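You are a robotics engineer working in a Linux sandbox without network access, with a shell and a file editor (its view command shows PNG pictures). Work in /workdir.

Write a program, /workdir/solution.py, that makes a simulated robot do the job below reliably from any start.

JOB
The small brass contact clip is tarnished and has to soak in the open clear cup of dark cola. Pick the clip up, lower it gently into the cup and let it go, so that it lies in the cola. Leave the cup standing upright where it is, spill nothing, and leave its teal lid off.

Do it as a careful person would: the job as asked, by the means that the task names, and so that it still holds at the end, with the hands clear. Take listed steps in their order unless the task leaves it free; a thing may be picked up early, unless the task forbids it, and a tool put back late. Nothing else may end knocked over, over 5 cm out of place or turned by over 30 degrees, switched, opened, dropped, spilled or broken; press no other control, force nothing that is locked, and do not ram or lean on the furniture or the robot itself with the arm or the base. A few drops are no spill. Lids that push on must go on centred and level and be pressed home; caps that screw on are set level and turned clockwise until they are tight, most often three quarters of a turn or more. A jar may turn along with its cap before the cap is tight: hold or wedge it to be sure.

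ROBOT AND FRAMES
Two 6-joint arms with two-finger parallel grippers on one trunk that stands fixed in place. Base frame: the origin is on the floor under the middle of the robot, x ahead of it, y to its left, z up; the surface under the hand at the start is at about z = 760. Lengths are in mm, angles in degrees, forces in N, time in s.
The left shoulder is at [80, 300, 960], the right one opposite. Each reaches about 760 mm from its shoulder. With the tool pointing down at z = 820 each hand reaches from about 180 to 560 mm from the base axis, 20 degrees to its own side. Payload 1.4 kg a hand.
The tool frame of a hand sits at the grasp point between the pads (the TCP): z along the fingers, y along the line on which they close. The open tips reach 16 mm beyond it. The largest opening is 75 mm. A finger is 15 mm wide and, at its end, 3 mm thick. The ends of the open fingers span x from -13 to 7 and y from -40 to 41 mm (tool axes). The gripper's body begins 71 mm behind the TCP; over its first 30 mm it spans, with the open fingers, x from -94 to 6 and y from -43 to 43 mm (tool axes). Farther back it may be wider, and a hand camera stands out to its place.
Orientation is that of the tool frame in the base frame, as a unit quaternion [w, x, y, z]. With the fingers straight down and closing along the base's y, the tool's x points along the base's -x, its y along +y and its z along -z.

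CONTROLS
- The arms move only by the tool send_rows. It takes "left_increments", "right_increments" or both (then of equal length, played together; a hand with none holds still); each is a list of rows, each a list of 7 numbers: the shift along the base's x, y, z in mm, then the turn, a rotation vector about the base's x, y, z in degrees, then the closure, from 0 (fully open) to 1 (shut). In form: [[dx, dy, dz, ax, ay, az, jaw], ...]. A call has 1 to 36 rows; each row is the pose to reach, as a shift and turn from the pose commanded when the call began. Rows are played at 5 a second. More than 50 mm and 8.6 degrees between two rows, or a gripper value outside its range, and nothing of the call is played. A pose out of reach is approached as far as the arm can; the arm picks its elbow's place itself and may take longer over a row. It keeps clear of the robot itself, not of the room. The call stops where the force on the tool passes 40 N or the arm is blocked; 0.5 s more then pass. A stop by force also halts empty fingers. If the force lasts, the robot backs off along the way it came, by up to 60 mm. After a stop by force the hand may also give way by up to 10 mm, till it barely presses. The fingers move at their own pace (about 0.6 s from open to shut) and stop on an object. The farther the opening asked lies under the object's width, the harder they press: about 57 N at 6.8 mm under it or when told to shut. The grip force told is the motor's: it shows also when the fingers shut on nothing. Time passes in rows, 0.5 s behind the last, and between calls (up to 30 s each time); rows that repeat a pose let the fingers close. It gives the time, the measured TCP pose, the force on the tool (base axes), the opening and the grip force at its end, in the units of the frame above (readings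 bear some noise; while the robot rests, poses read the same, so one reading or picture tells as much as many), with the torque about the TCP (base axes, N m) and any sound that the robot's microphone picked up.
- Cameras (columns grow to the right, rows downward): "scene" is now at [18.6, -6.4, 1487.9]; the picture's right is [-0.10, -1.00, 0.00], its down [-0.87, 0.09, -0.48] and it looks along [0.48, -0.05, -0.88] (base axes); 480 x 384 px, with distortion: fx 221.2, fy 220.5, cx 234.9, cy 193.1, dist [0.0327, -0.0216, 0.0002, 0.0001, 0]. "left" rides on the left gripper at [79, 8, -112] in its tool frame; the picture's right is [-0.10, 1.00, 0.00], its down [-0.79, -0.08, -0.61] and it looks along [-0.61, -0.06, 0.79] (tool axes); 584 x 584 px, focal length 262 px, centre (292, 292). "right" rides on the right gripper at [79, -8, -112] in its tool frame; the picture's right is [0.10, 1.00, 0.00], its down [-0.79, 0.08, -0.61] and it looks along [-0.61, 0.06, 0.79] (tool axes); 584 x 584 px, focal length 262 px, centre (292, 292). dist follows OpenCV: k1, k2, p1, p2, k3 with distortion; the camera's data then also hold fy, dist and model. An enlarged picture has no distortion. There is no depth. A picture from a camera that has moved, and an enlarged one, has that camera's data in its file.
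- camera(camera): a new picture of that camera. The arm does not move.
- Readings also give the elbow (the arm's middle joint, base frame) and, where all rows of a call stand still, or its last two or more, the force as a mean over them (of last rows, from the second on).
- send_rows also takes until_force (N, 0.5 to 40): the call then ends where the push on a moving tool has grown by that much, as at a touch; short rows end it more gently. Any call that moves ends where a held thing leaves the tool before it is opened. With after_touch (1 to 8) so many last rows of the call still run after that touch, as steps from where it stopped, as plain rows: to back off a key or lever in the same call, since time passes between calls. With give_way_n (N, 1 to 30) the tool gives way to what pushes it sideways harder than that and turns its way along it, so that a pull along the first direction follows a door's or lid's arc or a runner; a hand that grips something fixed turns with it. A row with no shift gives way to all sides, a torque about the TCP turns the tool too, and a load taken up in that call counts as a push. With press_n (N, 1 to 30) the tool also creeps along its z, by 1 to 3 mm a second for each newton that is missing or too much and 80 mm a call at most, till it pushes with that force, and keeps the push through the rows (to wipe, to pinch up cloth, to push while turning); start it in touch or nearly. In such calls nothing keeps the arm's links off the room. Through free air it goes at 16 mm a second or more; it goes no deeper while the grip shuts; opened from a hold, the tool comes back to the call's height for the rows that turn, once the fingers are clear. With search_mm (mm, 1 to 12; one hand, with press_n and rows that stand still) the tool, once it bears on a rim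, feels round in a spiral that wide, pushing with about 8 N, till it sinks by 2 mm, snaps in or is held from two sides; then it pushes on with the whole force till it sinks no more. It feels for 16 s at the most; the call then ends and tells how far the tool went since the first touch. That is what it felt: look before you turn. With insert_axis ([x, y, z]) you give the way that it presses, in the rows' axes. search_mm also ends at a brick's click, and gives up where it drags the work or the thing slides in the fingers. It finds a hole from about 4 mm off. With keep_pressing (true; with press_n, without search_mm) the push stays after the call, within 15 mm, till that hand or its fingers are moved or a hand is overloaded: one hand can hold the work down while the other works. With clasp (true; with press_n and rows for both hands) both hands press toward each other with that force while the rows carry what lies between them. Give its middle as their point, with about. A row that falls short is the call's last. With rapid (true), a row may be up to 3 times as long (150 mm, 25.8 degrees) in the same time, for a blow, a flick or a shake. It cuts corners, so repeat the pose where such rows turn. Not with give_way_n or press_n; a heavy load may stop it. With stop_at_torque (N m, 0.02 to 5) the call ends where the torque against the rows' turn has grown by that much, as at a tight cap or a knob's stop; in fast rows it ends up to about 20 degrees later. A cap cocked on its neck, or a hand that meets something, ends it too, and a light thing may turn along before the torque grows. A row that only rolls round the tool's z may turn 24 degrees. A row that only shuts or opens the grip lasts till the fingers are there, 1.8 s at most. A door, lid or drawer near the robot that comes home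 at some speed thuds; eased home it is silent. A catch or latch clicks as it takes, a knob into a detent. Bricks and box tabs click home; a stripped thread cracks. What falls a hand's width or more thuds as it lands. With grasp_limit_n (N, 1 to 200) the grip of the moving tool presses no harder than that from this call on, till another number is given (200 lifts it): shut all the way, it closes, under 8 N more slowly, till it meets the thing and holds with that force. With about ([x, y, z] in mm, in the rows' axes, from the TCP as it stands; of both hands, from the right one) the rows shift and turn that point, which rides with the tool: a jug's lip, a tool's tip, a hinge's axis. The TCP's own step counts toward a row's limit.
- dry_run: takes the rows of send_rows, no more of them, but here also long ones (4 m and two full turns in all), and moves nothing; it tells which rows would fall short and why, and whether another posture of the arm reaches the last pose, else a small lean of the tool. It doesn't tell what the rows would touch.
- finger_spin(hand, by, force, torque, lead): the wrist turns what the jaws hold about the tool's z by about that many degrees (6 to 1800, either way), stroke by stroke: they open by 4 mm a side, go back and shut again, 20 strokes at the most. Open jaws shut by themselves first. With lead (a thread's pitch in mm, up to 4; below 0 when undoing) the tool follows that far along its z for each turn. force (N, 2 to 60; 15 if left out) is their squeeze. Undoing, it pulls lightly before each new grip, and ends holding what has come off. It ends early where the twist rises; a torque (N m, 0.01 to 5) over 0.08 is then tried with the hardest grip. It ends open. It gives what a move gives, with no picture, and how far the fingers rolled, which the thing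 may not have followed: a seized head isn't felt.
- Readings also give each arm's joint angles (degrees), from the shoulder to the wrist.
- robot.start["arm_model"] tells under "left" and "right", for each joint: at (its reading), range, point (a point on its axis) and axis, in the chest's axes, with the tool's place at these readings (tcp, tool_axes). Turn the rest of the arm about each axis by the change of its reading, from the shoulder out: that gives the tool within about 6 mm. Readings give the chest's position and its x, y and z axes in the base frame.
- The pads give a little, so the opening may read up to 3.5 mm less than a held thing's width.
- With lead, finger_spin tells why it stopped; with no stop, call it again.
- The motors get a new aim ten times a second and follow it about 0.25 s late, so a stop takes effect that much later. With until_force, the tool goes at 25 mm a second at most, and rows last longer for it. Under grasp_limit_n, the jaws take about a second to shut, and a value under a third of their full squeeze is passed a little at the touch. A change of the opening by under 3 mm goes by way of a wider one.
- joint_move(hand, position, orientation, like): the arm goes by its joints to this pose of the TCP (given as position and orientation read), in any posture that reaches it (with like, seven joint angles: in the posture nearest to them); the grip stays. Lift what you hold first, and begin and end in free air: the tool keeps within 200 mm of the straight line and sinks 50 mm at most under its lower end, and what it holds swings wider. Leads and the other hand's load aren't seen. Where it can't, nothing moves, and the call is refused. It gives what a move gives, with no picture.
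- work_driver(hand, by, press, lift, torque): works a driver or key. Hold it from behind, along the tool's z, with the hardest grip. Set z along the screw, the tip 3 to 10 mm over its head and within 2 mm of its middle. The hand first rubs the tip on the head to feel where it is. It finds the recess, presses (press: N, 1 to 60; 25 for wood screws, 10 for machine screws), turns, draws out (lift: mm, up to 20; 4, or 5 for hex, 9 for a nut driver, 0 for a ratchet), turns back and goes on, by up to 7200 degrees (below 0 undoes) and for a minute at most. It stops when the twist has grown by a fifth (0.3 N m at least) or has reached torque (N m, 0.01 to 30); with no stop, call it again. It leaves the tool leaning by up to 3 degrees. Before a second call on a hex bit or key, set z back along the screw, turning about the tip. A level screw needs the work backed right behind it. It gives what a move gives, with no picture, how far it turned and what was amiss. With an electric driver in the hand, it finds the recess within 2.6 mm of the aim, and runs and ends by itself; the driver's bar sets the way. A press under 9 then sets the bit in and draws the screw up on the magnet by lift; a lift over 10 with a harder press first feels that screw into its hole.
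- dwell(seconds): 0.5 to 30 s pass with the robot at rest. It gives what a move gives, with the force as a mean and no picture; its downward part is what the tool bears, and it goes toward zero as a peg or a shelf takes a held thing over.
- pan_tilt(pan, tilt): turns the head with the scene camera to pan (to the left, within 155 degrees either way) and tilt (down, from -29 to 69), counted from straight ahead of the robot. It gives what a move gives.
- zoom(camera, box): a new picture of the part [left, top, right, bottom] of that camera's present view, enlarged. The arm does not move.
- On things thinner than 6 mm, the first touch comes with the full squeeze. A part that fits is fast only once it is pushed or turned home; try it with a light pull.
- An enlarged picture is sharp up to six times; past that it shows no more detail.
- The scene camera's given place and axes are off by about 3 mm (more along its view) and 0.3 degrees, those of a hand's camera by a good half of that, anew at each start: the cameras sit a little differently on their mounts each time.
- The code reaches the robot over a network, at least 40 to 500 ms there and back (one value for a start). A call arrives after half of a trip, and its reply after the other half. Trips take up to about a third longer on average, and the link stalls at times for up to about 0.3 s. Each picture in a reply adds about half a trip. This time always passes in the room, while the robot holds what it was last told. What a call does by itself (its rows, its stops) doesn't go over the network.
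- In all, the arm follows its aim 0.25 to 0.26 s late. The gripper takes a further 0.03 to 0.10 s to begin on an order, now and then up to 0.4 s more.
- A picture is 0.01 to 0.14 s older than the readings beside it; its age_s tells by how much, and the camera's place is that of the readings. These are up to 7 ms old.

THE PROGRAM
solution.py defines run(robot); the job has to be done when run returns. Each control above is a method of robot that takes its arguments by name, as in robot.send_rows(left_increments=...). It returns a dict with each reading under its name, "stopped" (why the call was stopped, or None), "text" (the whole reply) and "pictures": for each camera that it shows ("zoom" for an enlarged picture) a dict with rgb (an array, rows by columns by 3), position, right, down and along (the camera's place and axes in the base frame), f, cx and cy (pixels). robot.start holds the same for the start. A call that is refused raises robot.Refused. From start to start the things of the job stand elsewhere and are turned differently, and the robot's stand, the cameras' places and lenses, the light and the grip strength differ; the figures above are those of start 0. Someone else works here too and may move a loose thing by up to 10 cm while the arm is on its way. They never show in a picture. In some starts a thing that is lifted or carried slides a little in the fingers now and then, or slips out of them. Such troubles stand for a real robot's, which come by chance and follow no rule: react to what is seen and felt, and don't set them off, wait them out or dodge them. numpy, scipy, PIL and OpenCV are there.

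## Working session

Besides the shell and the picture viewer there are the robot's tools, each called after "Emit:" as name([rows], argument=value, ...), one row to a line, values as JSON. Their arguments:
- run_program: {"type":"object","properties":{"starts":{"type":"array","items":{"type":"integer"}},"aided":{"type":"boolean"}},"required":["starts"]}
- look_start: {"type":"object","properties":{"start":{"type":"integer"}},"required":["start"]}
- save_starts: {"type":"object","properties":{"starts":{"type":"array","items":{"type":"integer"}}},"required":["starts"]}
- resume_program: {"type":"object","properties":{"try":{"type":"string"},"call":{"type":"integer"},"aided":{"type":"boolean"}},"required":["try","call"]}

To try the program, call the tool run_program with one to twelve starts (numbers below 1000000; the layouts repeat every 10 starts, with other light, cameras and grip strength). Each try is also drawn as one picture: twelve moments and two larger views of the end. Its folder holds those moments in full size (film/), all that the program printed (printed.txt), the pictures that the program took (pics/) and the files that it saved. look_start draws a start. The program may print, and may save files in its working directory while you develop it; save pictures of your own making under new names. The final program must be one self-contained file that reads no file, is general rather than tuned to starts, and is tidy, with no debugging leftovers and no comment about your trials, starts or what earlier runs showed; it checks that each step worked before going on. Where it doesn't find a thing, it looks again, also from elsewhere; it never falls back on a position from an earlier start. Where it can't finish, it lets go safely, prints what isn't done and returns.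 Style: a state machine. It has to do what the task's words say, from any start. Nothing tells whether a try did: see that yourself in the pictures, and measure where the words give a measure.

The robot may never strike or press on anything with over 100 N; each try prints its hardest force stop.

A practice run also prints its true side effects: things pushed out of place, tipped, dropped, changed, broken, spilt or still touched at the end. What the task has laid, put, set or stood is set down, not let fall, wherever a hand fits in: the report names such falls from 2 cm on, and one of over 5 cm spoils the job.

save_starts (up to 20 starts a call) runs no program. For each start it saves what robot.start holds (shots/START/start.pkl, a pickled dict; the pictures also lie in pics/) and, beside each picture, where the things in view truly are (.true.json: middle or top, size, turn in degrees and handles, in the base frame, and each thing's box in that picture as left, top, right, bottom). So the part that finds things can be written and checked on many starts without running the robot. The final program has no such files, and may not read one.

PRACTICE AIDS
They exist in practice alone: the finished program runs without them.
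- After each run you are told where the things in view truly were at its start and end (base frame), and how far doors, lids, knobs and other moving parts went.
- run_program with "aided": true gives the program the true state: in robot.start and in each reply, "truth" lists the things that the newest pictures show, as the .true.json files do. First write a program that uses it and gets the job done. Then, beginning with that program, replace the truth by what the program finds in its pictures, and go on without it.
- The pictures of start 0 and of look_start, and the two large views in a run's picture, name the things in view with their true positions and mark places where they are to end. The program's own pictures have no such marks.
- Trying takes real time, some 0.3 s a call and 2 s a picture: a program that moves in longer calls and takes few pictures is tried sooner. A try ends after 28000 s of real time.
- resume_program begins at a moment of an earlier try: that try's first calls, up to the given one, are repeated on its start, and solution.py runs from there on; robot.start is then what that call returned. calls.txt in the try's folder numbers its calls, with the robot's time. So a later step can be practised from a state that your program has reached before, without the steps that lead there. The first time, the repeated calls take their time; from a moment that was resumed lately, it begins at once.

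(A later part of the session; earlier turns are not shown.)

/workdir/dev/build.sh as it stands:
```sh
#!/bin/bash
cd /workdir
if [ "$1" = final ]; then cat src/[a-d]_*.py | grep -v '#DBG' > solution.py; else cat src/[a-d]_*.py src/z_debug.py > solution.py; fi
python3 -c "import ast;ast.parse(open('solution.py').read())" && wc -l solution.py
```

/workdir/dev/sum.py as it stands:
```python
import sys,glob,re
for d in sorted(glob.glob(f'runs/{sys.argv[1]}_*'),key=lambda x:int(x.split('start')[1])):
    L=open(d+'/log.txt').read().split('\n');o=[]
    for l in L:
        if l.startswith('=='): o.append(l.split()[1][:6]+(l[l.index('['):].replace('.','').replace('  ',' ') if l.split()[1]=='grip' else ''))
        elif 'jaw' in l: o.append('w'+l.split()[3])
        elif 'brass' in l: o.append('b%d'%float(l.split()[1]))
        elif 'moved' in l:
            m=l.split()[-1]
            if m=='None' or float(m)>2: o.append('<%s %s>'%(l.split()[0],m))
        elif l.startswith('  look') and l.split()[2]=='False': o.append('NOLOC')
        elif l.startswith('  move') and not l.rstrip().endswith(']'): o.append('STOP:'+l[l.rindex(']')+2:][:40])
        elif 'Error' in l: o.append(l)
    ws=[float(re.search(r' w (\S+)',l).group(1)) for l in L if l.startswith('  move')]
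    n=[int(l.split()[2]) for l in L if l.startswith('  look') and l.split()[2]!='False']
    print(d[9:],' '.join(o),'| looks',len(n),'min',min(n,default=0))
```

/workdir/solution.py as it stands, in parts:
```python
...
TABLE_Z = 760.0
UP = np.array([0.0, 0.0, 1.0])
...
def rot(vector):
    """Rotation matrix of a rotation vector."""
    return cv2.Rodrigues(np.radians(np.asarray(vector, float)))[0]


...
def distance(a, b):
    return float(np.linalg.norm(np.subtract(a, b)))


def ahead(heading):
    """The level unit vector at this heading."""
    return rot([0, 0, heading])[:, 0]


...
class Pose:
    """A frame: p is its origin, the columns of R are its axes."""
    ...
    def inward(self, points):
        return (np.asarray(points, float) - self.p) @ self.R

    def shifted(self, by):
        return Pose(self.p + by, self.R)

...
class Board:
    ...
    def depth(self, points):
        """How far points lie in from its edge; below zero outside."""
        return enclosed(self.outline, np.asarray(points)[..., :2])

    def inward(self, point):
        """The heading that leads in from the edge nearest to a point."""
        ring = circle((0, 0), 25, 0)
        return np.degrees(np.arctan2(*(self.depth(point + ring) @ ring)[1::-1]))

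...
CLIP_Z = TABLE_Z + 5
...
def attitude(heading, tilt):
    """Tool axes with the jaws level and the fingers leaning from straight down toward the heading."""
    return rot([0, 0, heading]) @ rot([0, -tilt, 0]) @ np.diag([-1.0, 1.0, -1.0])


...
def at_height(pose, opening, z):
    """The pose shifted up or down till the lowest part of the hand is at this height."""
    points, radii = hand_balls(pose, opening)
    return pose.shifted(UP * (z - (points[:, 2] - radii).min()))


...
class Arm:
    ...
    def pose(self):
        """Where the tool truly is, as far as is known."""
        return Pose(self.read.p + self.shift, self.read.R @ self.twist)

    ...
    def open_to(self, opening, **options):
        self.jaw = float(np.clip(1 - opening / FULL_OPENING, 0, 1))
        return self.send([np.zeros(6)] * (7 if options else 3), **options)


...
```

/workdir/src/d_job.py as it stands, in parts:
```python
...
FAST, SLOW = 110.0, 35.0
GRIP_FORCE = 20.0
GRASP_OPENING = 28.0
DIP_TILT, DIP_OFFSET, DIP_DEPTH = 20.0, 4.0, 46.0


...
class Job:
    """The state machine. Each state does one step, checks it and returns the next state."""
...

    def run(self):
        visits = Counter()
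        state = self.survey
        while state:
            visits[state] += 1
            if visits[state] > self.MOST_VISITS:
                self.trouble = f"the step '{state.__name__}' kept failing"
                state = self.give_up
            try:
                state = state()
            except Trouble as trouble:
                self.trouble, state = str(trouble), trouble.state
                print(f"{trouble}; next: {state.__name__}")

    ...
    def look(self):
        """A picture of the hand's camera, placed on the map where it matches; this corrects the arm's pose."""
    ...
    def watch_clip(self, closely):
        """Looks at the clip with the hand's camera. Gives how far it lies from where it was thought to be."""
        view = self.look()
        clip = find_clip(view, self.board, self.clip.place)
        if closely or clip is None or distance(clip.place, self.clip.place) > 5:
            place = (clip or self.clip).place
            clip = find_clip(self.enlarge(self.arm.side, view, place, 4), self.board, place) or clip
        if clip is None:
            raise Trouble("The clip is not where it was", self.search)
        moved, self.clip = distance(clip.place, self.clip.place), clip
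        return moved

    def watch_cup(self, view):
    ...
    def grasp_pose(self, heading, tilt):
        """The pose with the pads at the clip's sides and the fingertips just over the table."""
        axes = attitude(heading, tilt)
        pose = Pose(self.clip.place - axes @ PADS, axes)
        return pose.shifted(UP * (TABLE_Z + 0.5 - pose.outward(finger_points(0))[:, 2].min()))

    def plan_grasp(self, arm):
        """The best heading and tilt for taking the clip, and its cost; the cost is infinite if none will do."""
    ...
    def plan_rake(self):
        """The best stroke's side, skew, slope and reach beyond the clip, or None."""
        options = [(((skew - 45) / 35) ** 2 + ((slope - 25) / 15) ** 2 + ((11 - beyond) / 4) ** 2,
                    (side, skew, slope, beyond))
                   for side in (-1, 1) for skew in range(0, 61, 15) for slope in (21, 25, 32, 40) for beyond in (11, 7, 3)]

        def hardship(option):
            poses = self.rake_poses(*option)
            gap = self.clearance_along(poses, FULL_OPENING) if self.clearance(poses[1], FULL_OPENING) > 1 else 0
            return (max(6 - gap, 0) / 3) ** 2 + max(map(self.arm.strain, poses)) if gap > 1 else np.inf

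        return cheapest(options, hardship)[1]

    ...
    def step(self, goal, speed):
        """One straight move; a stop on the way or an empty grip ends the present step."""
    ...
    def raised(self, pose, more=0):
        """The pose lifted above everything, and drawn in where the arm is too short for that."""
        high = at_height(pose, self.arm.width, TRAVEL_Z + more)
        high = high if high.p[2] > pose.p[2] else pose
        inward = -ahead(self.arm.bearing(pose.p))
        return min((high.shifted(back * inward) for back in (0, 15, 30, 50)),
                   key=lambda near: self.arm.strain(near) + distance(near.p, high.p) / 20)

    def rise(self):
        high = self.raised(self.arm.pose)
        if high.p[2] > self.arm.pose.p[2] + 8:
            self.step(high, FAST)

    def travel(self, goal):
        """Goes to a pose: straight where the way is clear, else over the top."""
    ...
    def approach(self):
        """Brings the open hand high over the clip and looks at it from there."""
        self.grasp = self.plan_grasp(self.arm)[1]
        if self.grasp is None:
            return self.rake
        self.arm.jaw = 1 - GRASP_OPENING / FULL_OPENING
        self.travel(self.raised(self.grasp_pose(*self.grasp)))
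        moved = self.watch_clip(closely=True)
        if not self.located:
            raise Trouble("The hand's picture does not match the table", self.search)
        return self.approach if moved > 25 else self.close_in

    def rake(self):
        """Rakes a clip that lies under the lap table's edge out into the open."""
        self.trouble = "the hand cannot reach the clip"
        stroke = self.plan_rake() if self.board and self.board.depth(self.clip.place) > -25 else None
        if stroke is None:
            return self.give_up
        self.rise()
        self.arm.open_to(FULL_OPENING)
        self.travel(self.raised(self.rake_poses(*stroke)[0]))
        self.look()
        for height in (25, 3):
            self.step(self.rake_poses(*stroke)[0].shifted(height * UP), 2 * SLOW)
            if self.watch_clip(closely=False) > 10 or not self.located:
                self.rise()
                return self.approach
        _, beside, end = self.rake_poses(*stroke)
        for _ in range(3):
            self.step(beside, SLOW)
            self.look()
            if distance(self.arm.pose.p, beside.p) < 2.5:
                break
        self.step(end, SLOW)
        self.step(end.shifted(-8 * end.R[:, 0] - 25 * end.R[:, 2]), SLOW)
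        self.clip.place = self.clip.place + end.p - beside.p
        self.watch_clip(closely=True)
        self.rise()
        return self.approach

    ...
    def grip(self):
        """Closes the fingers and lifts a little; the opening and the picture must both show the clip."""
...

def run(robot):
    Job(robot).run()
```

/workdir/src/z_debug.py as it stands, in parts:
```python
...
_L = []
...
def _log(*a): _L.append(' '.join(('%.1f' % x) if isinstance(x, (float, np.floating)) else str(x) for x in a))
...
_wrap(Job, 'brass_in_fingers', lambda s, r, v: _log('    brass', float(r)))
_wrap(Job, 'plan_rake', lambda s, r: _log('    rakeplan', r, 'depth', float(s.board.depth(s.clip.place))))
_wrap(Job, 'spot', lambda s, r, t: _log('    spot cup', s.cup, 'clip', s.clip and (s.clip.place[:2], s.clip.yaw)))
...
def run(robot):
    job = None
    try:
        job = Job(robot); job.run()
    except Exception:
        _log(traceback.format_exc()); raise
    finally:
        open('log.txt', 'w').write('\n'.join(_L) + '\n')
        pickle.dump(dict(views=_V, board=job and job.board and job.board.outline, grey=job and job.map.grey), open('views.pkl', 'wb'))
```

```bash
cd /workdir; python3 - <<'E'
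s=open('src/d_job.py').read()
s=s.replace('''        moved, self.clip = distance(clip.place, self.clip.place), clip
        return moved
''','''        sight = (clip.place - view.pose.p) / distance(clip.place, view.pose.p)
        shift = clip.place - self.clip.place
        if -sight[2] < 0.45 and np.linalg.norm(np.cross(shift, sight)) < 3:
            # So flat a view tells where the clip lies sideways, but not how far off.
            level = sight * (1, 1, 0) / np.hypot(*sight[:2])
            clip.place = clip.place - level * (shift @ level)
        moved, self.clip = distance(clip.place, self.clip.place), clip
        return moved
''')
s=s.replace('''        self.grasp = self.plan_grasp(self.arm)[1]
        if self.grasp is None:
            return self.rake
''','''        cost, self.grasp = self.plan_grasp(self.arm)
        if self.grasp is None or (cost > AWKWARD and self.plan_rake()):
            return self.rake
''')
s=s.replace('''        self.grasp = self.plan_grasp(self.arm)[1]
        if self.grasp is None:
            return self.approach
''','''        cost, self.grasp = self.plan_grasp(self.arm)
        if self.grasp is None or (cost > AWKWARD and self.plan_rake()):
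            return self.rake
''')
s=s.replace("stroke = self.plan_rake() if self.board and self.board.depth(self.clip.place) > -25 else None","stroke = self.plan_rake()")
s=s.replace('''reach beyond the clip, or None."""
''','''reach beyond the clip, or None."""
        if not self.board or self.board.depth(self.clip.place) < -20:
            return None
''')
s=s.replace("GRASP_OPENING = 28.0\n","GRASP_OPENING = 28.0\nAWKWARD = 8.0\n")
s=s.replace('''    def run(self):
        visits = Counter()
        state = self.survey
''','''    def run(self, state):
        visits = Counter()
''').replace("    Job(robot).run()","    job = Job(robot)\n    job.run(job.survey)")
open('src/d_job.py','w').write(s)
s=open('src/z_debug.py').read()
s=s.replace("job = Job(robot); job.run()","job = Job(robot); job.run(setup(job))").replace("def run(robot):","def setup(job): return job.survey\ndef run(robot):")
s=s.replace("_log('    rakeplan', r, 'depth', float(s.board.depth(s.clip.place)))","_log('    rakeplan', r, 'depth', float(s.board.depth(s.clip.place)))")
open('src/z_debug.py','w').write(s)
E
cat > dev/setup_under.py <<'E'
import copy,random
def setup(J):
    state=J.survey
    while state!=J.grip:
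        try: state=state()
        except Trouble as t: state=t.state
    J.grip();a=J.arm;old=copy.copy(J.clip)
    layout=min(SPOTS,key=lambda k:distance(k,J.cup));spot,depth=SPOTS[layout]
    p=np.array([*spot,CLIP_Z]);h=J.board.inward(p);p=p-(J.board.depth(p)+30)*ahead(h)
    J.clip.place=p;g=(h+random.uniform(-20,40),30)
    J.travel(J.grasp_pose(*g).shifted(20*UP));J.look();J.step(J.grasp_pose(*g),SLOW);J.held_width=None;a.open_to(28);J.rise();J.watch_clip(closely=True)
    a.open_to(75);p=J.clip.place;side=1
    ax=attitude(h,69)@rot([0,0,90*side]);P=at_height(Pose(p-16*ahead(h)-ax@(0.5,-side*37.5,16),ax),75,TABLE_Z)
    J.travel(P.shifted(25*UP));J.look();J.step(P,SLOW);J.look();J.step(P,SLOW)
    J.step(P.shifted((9+30+depth)*ahead(h)),20);J.look();J.step(P,SLOW);J.rise()
    a.open_to(28);J.clip=old;J.clip.place=p-15*ahead(h)+25*ahead(h+90);J.grasp=J.plan_grasp(a)[1]
    J.travel(J.raised(J.grasp_pose(*J.grasp)));J.look()
    _L.clear();_log('pushed to depth',depth);print('pushed to',depth)
    return J.close_in
E
dev/build.sh; cat dev/setup_under.py >> solution.py; echo "SPOTS={(398,121):((611,160),5),(359,62):((570,120),22)}" >> solution.py
```

```text
1174 solution.py
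```

Emit:
run_program(starts=[110,117])

```text
start 110: the program ran to its end; ended at 352 s after 336 calls; force stops 0; side effects: none; picture: runs/013_start110/film.png
truly, at the start (base frame, mm): brass contact clip middle [599.0, 216.0, 765.0], turned 88.0 degrees; drinking cup middle [398.0, 121.0, 804.0], turned -64.0 degrees; triple socket middle [595.0, -177.0, 808.0], turned -17.0 degrees; socket lead middle [672.0, -286.0, 811.0]; cup lid middle [262.0, -78.0, 767.0], turned -45.0 degrees; socket lead middle [689.0, -255.0, 814.0]; switch module middle [705.0, -336.0, 811.0], turned -14.0 degrees; switch plate middle [730.0, -343.0, 803.0], turned -14.0 degrees; socket module middle [728.0, -198.0, 805.0], turned -40.0 degrees; twin socket module middle [743.0, -346.0, 812.0], turned -14.0 degrees; wire offcut middle [782.0, -250.0, 798.0]; insulating tape roll middle [722.0, 77.0, 821.0], turned -5.0 degrees; insulating tape roll middle [722.0, 77.0, 804.0], turned -45.0 degrees; lap table middle [778.0, -141.0, 778.0], turned -45.0 degrees; nipper pliers middle [828.0, -249.0, 809.0], turned -33.0 degrees; silver-side wire tail middle [769.0, -70.0, 823.0]
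truly, at the end (base frame, mm): brass contact clip middle [684.0, 248.0, 765.0], turned -143.0 degrees; drinking cup middle [398.0, 121.0, 804.0], turned -64.0 degrees; triple socket middle [595.0, -177.0, 808.0], turned -17.0 degrees; socket lead middle [672.0, -286.0, 811.0]; cup lid middle [262.0, -78.0, 767.0], turned -45.0 degrees; socket lead middle [689.0, -255.0, 814.0]; switch module middle [705.0, -336.0, 811.0], turned -14.0 degrees; jumper wire middle [729.0, -350.0, 825.0]; switch plate middle [730.0, -343.0, 803.0], turned -14.0 degrees; socket module middle [728.0, -198.0, 805.0], turned -40.0 degrees; twin socket module middle [743.0, -346.0, 812.0], turned -14.0 degrees; wire offcut middle [782.0, -250.0, 798.0]; insulating tape roll middle [722.0, 77.0, 821.0], turned -5.0 degrees; insulating tape roll middle [722.0, 77.0, 804.0], turned -45.0 degrees; lap table middle [778.0, -141.0, 778.0], turned -45.0 degrees; nipper pliers middle [828.0, -249.0, 809.0], turned -33.0 degrees
truly, parts that move: folding leg turns from 0 (shut) to 100 (open) degrees: 0 at the start, 0 to 0 on the way, 0 at the end
pushed to 5
The clip is not where it was; next: search
Not done: the clip is not in the cola, for the step 'close_in' kept failing.

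start 117: the program ran to its end; ended at 190 s after 149 calls; force stops 0; side effects: none; picture: runs/013_start117/film.png
truly, at the start (base frame, mm): drinking cup middle [359.0, 62.0, 804.0], turned 24.0 degrees; triple socket middle [595.0, -177.0, 808.0], turned -17.0 degrees; cup lid middle [262.0, -78.0, 767.0], turned -45.0 degrees; socket lead middle [672.0, -286.0, 811.0]; socket lead middle [689.0, -255.0, 814.0]; switch module middle [705.0, -336.0, 811.0], turned -14.0 degrees; switch plate middle [730.0, -343.0, 803.0], turned -14.0 degrees; socket module middle [728.0, -198.0, 805.0], turned -40.0 degrees; twin socket module middle [743.0, -346.0, 812.0], turned -14.0 degrees; wire offcut middle [782.0, -250.0, 798.0]; insulating tape roll middle [722.0, 77.0, 821.0], turned -5.0 degrees; insulating tape roll middle [722.0, 77.0, 804.0], turned -45.0 degrees; lap table middle [778.0, -141.0, 778.0], turned -45.0 degrees; nipper pliers middle [828.0, -249.0, 809.0], turned -33.0 degrees; silver-side wire tail middle [769.0, -70.0, 823.0]
truly, at the end (base frame, mm): brass contact clip middle [550.0, 77.0, 765.0], turned 67.0 degrees; drinking cup middle [359.0, 62.0, 804.0], turned 24.0 degrees; triple socket middle [595.0, -177.0, 808.0], turned -17.0 degrees; cup lid middle [262.0, -78.0, 767.0], turned -45.0 degrees; socket lead middle [672.0, -286.0, 811.0]; socket lead middle [689.0, -255.0, 814.0]; switch module middle [705.0, -336.0, 811.0], turned -14.0 degrees; switch plate middle [730.0, -343.0, 803.0], turned -14.0 degrees; socket module middle [728.0, -198.0, 805.0], turned -40.0 degrees; twin socket module middle [743.0, -346.0, 812.0], turned -14.0 degrees; wire offcut middle [782.0, -250.0, 798.0]; folding leg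 middle [702.0, -65.0, 773.0], turned to 0.0 degrees (shut 0.0, open 100.0); insulating tape roll middle [722.0, 77.0, 821.0], turned -5.0 degrees; insulating tape roll middle [722.0, 77.0, 804.0], turned -45.0 degrees; lap table middle [778.0, -141.0, 778.0], turned -45.0 degrees; nipper pliers middle [828.0, -249.0, 809.0], turned -33.0 degrees
truly, parts that move: folding leg turns from 0 (shut) to 100 (open) degrees: 0 at the start, 0 to 0 on the way, 0 at the end
pushed to 22
The clip is not where it was; next: search
The clip is not where it was; next: search
The clip is not where it was; next: search
Not done: the clip is not in the cola, for the hand cannot reach the clip.
```

```bash
cd /workdir && ls && wc -l src/*.py && python3 dev/sum.py 013 && cat runs/013_start110/log.txt | head -150
```

```text
dev
pics
runs
shots
solution.py
src
start0
  283 src/a_base.py
  185 src/b_things.py
  178 src/c_arm.py
  485 src/d_job.py
   43 src/z_debug.py
 1174 total
start110 close_ <clip 52.8> close_ rake w74.5 <clip 7.6> <clip 2.3> search choose approa rake w74.5 <clip 40.3> approa rake w74.5 <clip 25.9> approa close_ stradd NOLOC <clip 13.7> close_ <clip 14.6> close_ stradd NOLOC <clip 13.0> close_ <clip 13.2> close_ stradd NOLOC <clip 15.2> close_ <clip 15.6> close_ stradd <clip 21.8> close_ <clip 21.8> give_u | looks 33 min 24
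start117 close_ search choose approa rake w74.9 NOLOC NOLOC search choose approa rake w74.9 <clip 6.9> NOLOC search choose approa rake give_u | looks 20 min 36
pushed to depth 5
== close_in [20. 25.]
  move t 165.0 tip [604.2 204.1 817.8] err [-0.3 -0.5  0.1] 0.4 w 28.0 F [ 0.8 -1.9  1.5] 
  look 28 65 shift [-5.5 -5.7 -2.1] [0.  0.2 0.1] tip [602.6 204.5 818.2]
    clip [616.9 152.7] 320 fit 1.0 moved 52.8
== close_in [20. 25.]
== rake None
    rakeplan (1, 0, 21, 11) depth 7.5
  move t 167.9 tip [602.6 204.5 885.3] err [ 1.6  0.3 -0. ] 0.6 w 28.0 F [-8.   0.9 -0.7] 
  jaw 75.0 -> 74.5 G 0.1 
  move t 177.8 tip [597.4 141.8 919.7] err [-0.2 -0.2 -0.4] 0.1 w 74.5 F [-3.7  0.4  1.7] 
  look 29 43 shift [-8.7 -6.5 -4.2] [ 0.3 -0.6 -0.5] tip [594.1 140.9 917.3]
  move t 183.9 tip [597.4 141.8 822. ] err [-0.7  1.1 -2.4] 0.5 w 74.5 F [-2.8  0.2  2.9] 
  look 30 36 shift [-8.4 -5.5 -2.4] [ 0.4 -0.3 -0.4] tip [597.1 143.5 821.6]
    clip [618.1 160.2] 144 fit 1.5 moved 7.6
  move t 189.1 tip [601.8 146.1 800. ] err [-1.   0.1  0.7] 0.1 w 74.5 F [-2.3 -0.1  2.9] 
  look 31 39 shift [-8.2 -6.6 -1.8] [ 0.3 -0.3 -0.4] tip [601.  145.4 801.2]
    clip [615.8 160.4] 224 fit 0.8 moved 2.3
  move t 194.6 tip [617.8 127.9 797. ] err [ 1.3 -1.1  2.9] 0.6 w 74.5 F [-3.3  2.3  2.8] 
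  look 32 25 shift [-7.6 -3.2 -1.7] [ 0.3  0.1 -0.4] tip [619.7 130.2 799.9]
  move t 199.4 tip [617.8 127.9 797. ] err [0.9 0.9 0. ] 0.2 w 74.5 F [-2.5  0.9  3.1] 
  look 33 24 shift [-7.6 -3.3 -2.2] [ 0.5 -0.2 -0.3] tip [618.6 128.6 796.5]
  move t 207.3 tip [664.7 227.4 797. ] err [-1.1  0.3 -0.5] 0.2 w 74.5 F [-3.6 -1.   2.5] 
  move t 209.1 tip [642.6 238.4 805.9] err [ 0.3 -0.1 -1.1] 0.7 w 74.5 F [ 3.3 -0.8 -1.7] 
  look 34 70 shift [-8.3 -8.4 -2.9] [ 0.3 -0.6 -0.7] tip [642.1 233.2 804.3]
== search None
  move t 215.1 tip [642.1 233.2 919.8] err [-0.4  0.5 -0.1] 0.4 w 74.5 F [ 0.  -1.4 -2.5] 
  look 35 93 shift [-8.  -7.7 -4.5] [ 0.3 -0.7 -0.9] tip [642.1 234.6 918.7]
== choose_arm None
== approach None
== rake None
    rakeplan (1, 15, 25, 11) depth 6.6
  jaw 75.0 -> 74.5 G 0.0 
  move t 222.4 tip [615.  154.3 918.6] err [ 0.5 -1.9  0.6] 0.3 w 74.5 F [ 5.2 -1.1 -1.7] 
  look 36 42 shift [-6.7 -3.9 -5.1] [ 0.8 -0.4 -0.5] tip [616.6 156.2 918.3]
  move t 228.7 tip [615.  154.3 820.9] err [-1.3 -1.  -2. ] 0.5 w 74.5 F [-0.6  1.   2.2] 
  look 37 42 shift [-7.3 -3.4 -2.7] [ 0.5 -0.3 -0.4] tip [613.4 153.8 821.8]
    clip [633.1 168. ] 212 fit 1.5 moved 1.4
  move t 233.7 tip [614.6 153.9 798.9] err [-0.7  1.7 -1.2] 0.6 w 74.5 F [-2.6  0.4  1.2] 
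  look 38 33 shift [-6.6 -4.5 -2. ] [ 0.4 -0.3 -0.4] tip [613.9 154.9 798.2]
    clip [633.3 167.9] 212 fit 1.2 moved 0.2
  move t 236.2 tip [645.7 135.8 795.9] err [ 1.5 -0.   2.6] 1.0 w 74.5 F [-3.2  2.1  1.9] 
  look 39 24 shift [-7.7 -3.4 -2.3] [ 0.4 -0.1 -0.3] tip [646.2 136.8 798.2]
  move t 243.8 tip [660.8 219.7 795.9] err [ 0.5 -0.8  1.9] 0.5 w 74.5 F [-2.2 -0.6  2.2] 
  move t 245.5 tip [637.2 224.2 806.4] err [ 0.7  1.9 -2.1] 0.8 w 74.5 F [ 2.7 -0.4 -3.5] 
  look 40 91 shift [-8.2 -7.7 -3.1] [ 0.5 -0.7 -0.6] tip [637.2 221.9 803.5]
    clip [655.7 212.1] 212 fit 0.7 moved 40.3
  move t 251.6 tip [637.2 221.9 918.5] err [ 0.   0.5 -0.2] 0.2 w 74.5 F [-0.3  0.1 -3.8] 
== approach None
    rakeplan (1, 15, 25, 11) depth -8.1
== rake [-48.  50.]
    rakeplan (1, 15, 25, 11) depth -8.1
  jaw 75.0 -> 74.5 G 0.0 
  move t 254.5 tip [650.7 189.8 918.6] err [-1.3 -1.5 -2.7] 0.4 w 74.5 F [-4.3  0.8  0.8] 
  look 41 73 shift [-8.  -4.6 -4.1] [ 0.5 -0.4 -0.6] tip [649.9 191.3 915.2]
  move t 260.6 tip [650.7 189.8 820.9] err [-1.2 -0.3 -0.6] 0.6 w 74.5 F [-3.8  0.3  2.9] 
  look 42 60 shift [-7.9 -4.3 -2.8] [ 0.3 -0.4 -0.6] tip [649.7 189.7 821.6]
    clip [655.  213.7] 196 fit 1.5 moved 1.7
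  move t 265.7 tip [651.4 190.4 798.9] err [0.5 0.9 0.5] 0.3 w 74.5 F [-0.3  0.1 -0.3] 
  look 43 47 shift [-8.1 -7.  -2.6] [ 0.4 -0.5 -0.5] tip [651.8 188.6 799.4]
    clip [656.1 212. ] 204 fit 0.9 moved 2.0
  move t 270.9 tip [667.1 179.5 795.9] err [ 0.8 -1.6  2.5] 0.5 w 74.5 F [-3.9  1.6  3.5] 
  look 44 41 shift [-8.  -4.  -2.6] [ 0.3 -0.4 -0.6] tip [668.2 180.6 798.4]
  move t 275.8 tip [667.1 179.5 795.9] err [ 0.2  0.7 -0.5] 0.3 w 74.5 F [-3.8  1.2  2.4] 
  look 45 44 shift [-8.1 -3.7 -2.6] [ 0.4 -0.3 -0.6] tip [667.3 180.3 795.3]
  move t 282.5 tip [679.6 235.6 795.9] err [-0.5 -0.   0.2] 0.1 w 74.5 F [-4.  -0.5  1.9] 
  move t 284.3 tip [656.2 241.1 806.4] err [-0.1 -0.1 -0.9] 0.6 w 74.5 F [ 3.9 -0.4 -3.8] 
  look 46 90 shift [-8.1 -8.1 -3.3] [ 0.4 -0.6 -0.5] tip [656.1 236.7 804.9]
    clip [675.8 243.3] 220 fit 0.7 moved 25.9
  move t 290.7 tip [656.1 236.7 918.6] err [0.3 0.2 1.6] 0.8 w 74.5 F [-0.8 -1.  -3.1] 
== approach [-48.  50.]
  move t 295.7 tip [647.7 243.6 887.2] err [ 0.3  0.6 -0.8] 0.3 w 28.2 F [-8.1 -1.4 -0.9] 
  look 47 76 shift [-6.3 -8.6 -2.1] [ 0.4 -0.  -0.4] tip [648.9 244.2 887.2]
    clip [676.4 242.5] 216 fit 0.3 moved 1.1
== close_in [-50.  45.]
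  move t 298.1 tip [678.5 240.5 819.7] err [ 2.3 -1.6  1.1] 0.4 w 28.2 F [1.  0.6 0.9] 
  look 48 87 shift [-7.2 -4.9 -1.8] [ 0.4  0.1 -0.5] tip [679.6 242.7 820.7]
    clip [675.5 243.3] 220 fit 1.1 moved 1.2
  move t 303.2 tip [677.5 241.3 784.7] err [-1.6  0.4  0.6] 0.3 w 28.2 F [1.4 0.2 2.5] 
  look 49 54 shift [-6.5 -5.6 -1.3] [ 0.4  0.1 -0.6] tip [675.9 241.7 785.6]
    clip [675.4 243.2] 216 fit 1.1 moved 0.1
== straddle [-44.  45.]
  move t 305.1 tip [677.4 241.3 764.7] err [ 0.8 -0.4  1.5] 0.2 w 28.2 F [-0.1 -0.7  1.1] 
  look 50 False shift [-6.5 -5.6 -1.3] [ 0.4  0.1 -0.6] tip [677.6 241.4 766.2]
    clip [666.3 253.5] 40 fit 0.9 moved 13.7
  move t 307.6 tip [677.6 241.4 791.2] err [-0.7 -0.6 -5.6] 0.3 w 28.2 F [ 0.2  0.  -2.5] 
== close_in [-44.  45.]
  move t 309.5 tip [668.3 251.8 819.3] err [ 1.2 -0.8  2.4] 0.2 w 28.2 F [-2.1  0.6 -2.7] 
  look 51 85 shift [-6.7 -5.6 -2.7] [ 0.4  0.2 -0.5] tip [668.9 251.8 819.9]
    clip [676.1 242.6] 216 fit 0.7 moved 14.6
== close_in [-40.  40.]
  move t 311.6 tip [678.1 240.7 819.7] err [ 0.8 -0.6  2.9] 0.3 w 28.2 F [ 0.9 -1.1  1.4] 
  look 52 79 shift [-7.4 -8.4 -1.7] [ 0.6  0.1 -0.4] tip [678.1 237.4 823.2]
    clip [675.5 243.2] 220 fit 1.1 moved 0.8
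  move t 316.8 tip [677.6 241.2 784.7] err [-0.2  1.6 -0.1] 0.4 w 28.2 F [2.1 0.3 1.5] 
  look 53 54 shift [-6.9 -8.7 -1.2] [ 0.6  0.2 -0.3] tip [677.4 243.  784.8]
    clip [675.4 243.1] 216 fit 1.0 moved 0.2
== straddle [-44.  45.]
  move t 318.6 tip [677.5 241.1 764.7] err [ 0.9 -1.8  1.1] 0.2 w 28.2 F [0.2 0.  0.4] 
  look 54 False shift [-6.9 -8.7 -1.2] [ 0.6  0.2 -0.3] tip [677.6 239.9 765.8]
    clip [666.2 252.3] 40 fit 1.0 moved 13.0
  move t 321.2 tip [677.6 239.9 790.8] err [ 0.1 -0.7 -3.7] 0.2 w 28.2 F [ 1.9 -1.  -2. ] 
== close_in [-44.  45.]
  move t 323.1 tip [668.2 250.6 819.3] err [0.1 0.5 3.4] 0.3 w 28.2 F [3.4 0.6 0. ] 
  look 55 90 shift [-6.6 -5.3 -2.8] [ 0.3  0.2 -0.5] tip [668.1 255.1 821.1]
    clip [675.7 243.1] 216 fit 0.6 moved 13.2
== close_in [-40.  40.]
  move t 325.1 tip [677.8 241.2 819.7] err [-1.9  0.1 -5.2] 0.9 w 28.2 F [-7.4 -0.8  0.2] 
  look 56 76 shift [-6.8 -8.2 -1.7] [ 0.5  0.1 -0.4] tip [675.2 238.9 815.6]
    clip [675.4 243.3] 220 fit 1.0 moved 0.4
  move t 326.8 tip [677.5 241.4 784.7] err [ 1.9 -2.4  5.5] 0.8 w 28.2 F [-1.2 -1.4  0.3] 
  look 57 55 shift [-6.9 -8.8 -1.1] [ 0.6  0.1 -0.4] tip [678.5 239.1 790.2]
    clip [675.4 243.3] 216 fit 1.0 moved 0.1
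== straddle [-44.  45.]
  move t 331.3 tip [677.4 241.3 764.7] err [ 0.9  0.7 -0.5] 0.5 w 28.2 F [-9.2 -2.   2.1] 
  look 58 False shift [-6.9 -8.8 -1.1] [ 0.6  0.1 -0.4] tip [677.8 242.5 764.2]
    clip [665.5 254.8] 40 fit 1.1 moved 15.2
  move t 333.9 tip [677.8 242.5 789.2] err [ 1.7 -0.7 -2.5] 0.2 w 28.2 F [ 0.4  0.4 -2.6] 
== close_in [-44.  45.]
  move t 335.8 tip [667.5 253.2 819.3] err [-0.8 -0.9 -0. ] 0.4 w 28.2 F [ 1.  -0.4 -2.2] 
  look 59 91 shift [-6.5 -5.7 -2.6] [ 0.4  0.1 -0.6] tip [666.6 256.  817.8]
    clip [675.8 243.1] 216 fit 0.7 moved 15.6
== close_in [-40.  40.]
  move t 337.9 tip [677.8 241.1 819.7] err [ 0.9 -0.7  2.4] 0.3 w 28.2 F [-6.3 -0.5  1.4] 
  look 60 82 shift [-6.5 -5.2 -1.7] [ 0.3  0.1 -0.6] tip [678.1 241.4 823.1]
    clip [675.5 243.3] 216 fit 1.1 moved 0.4
  move t 339.6 tip [677.5 241.4 784.7] err [-0.9 -0.4 -1.2] 0.6 w 28.2 F [-3.9 -0.4  1.1] 
  look 61 53 shift [-6.6 -6.  -1.3] [ 0.4  0.2 -0.5] tip [676.  240.9 783.9]
    clip [675.3 243.1] 216 fit 1.0 moved 0.3
== straddle [-44.  45.]
  move t 341.5 tip [677.3 241.2 764.7] err [ 2.1 -0.6  1.8] 0.5 w 28.2 F [-0.9  0.4  2. ] 
  look 62 25 shift [-6.6 -6.  -0.8] [ 0.4  0.1 -0.5] tip [678.6 241.  766.7]
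    clip [660.8 259.4] 40 fit 0.7 moved 21.8
  move t 343.6 tip [678.6 241.  791.7] err [ 0.4 -0.6 -2.8] 0.3 w 28.2 F [-0.3 -0.2 -1.3] 
== close_in [-44.  45.]
  move t 345.4 tip [662.4 257.4 819.3] err [-0.2  1.   0.7] 0.3 w 28.2 F [-7.9 -0.5  0.3] 
  look 63 102 shift [-6.3 -9.  -1.7] [ 0.5 -0.  -0.4] tip [661.8 255.9 818.8]
    clip [675.8 243.6] 220 fit 0.8 moved 21.8
== give_up [-50.  40.]
  move t 347.6 tip [646.9 256.9 886.9] err [ 2.3 -2.   5.7] 0.4 w 28.2 F [-1.   0.1 -1.7] 
  move t 351.6 tip [397.8 300.8 882.6] err [-0.4  0.7 -1.9] 0.1 w 28.2 F [ 3.9 -0.3 -0.7] 
```

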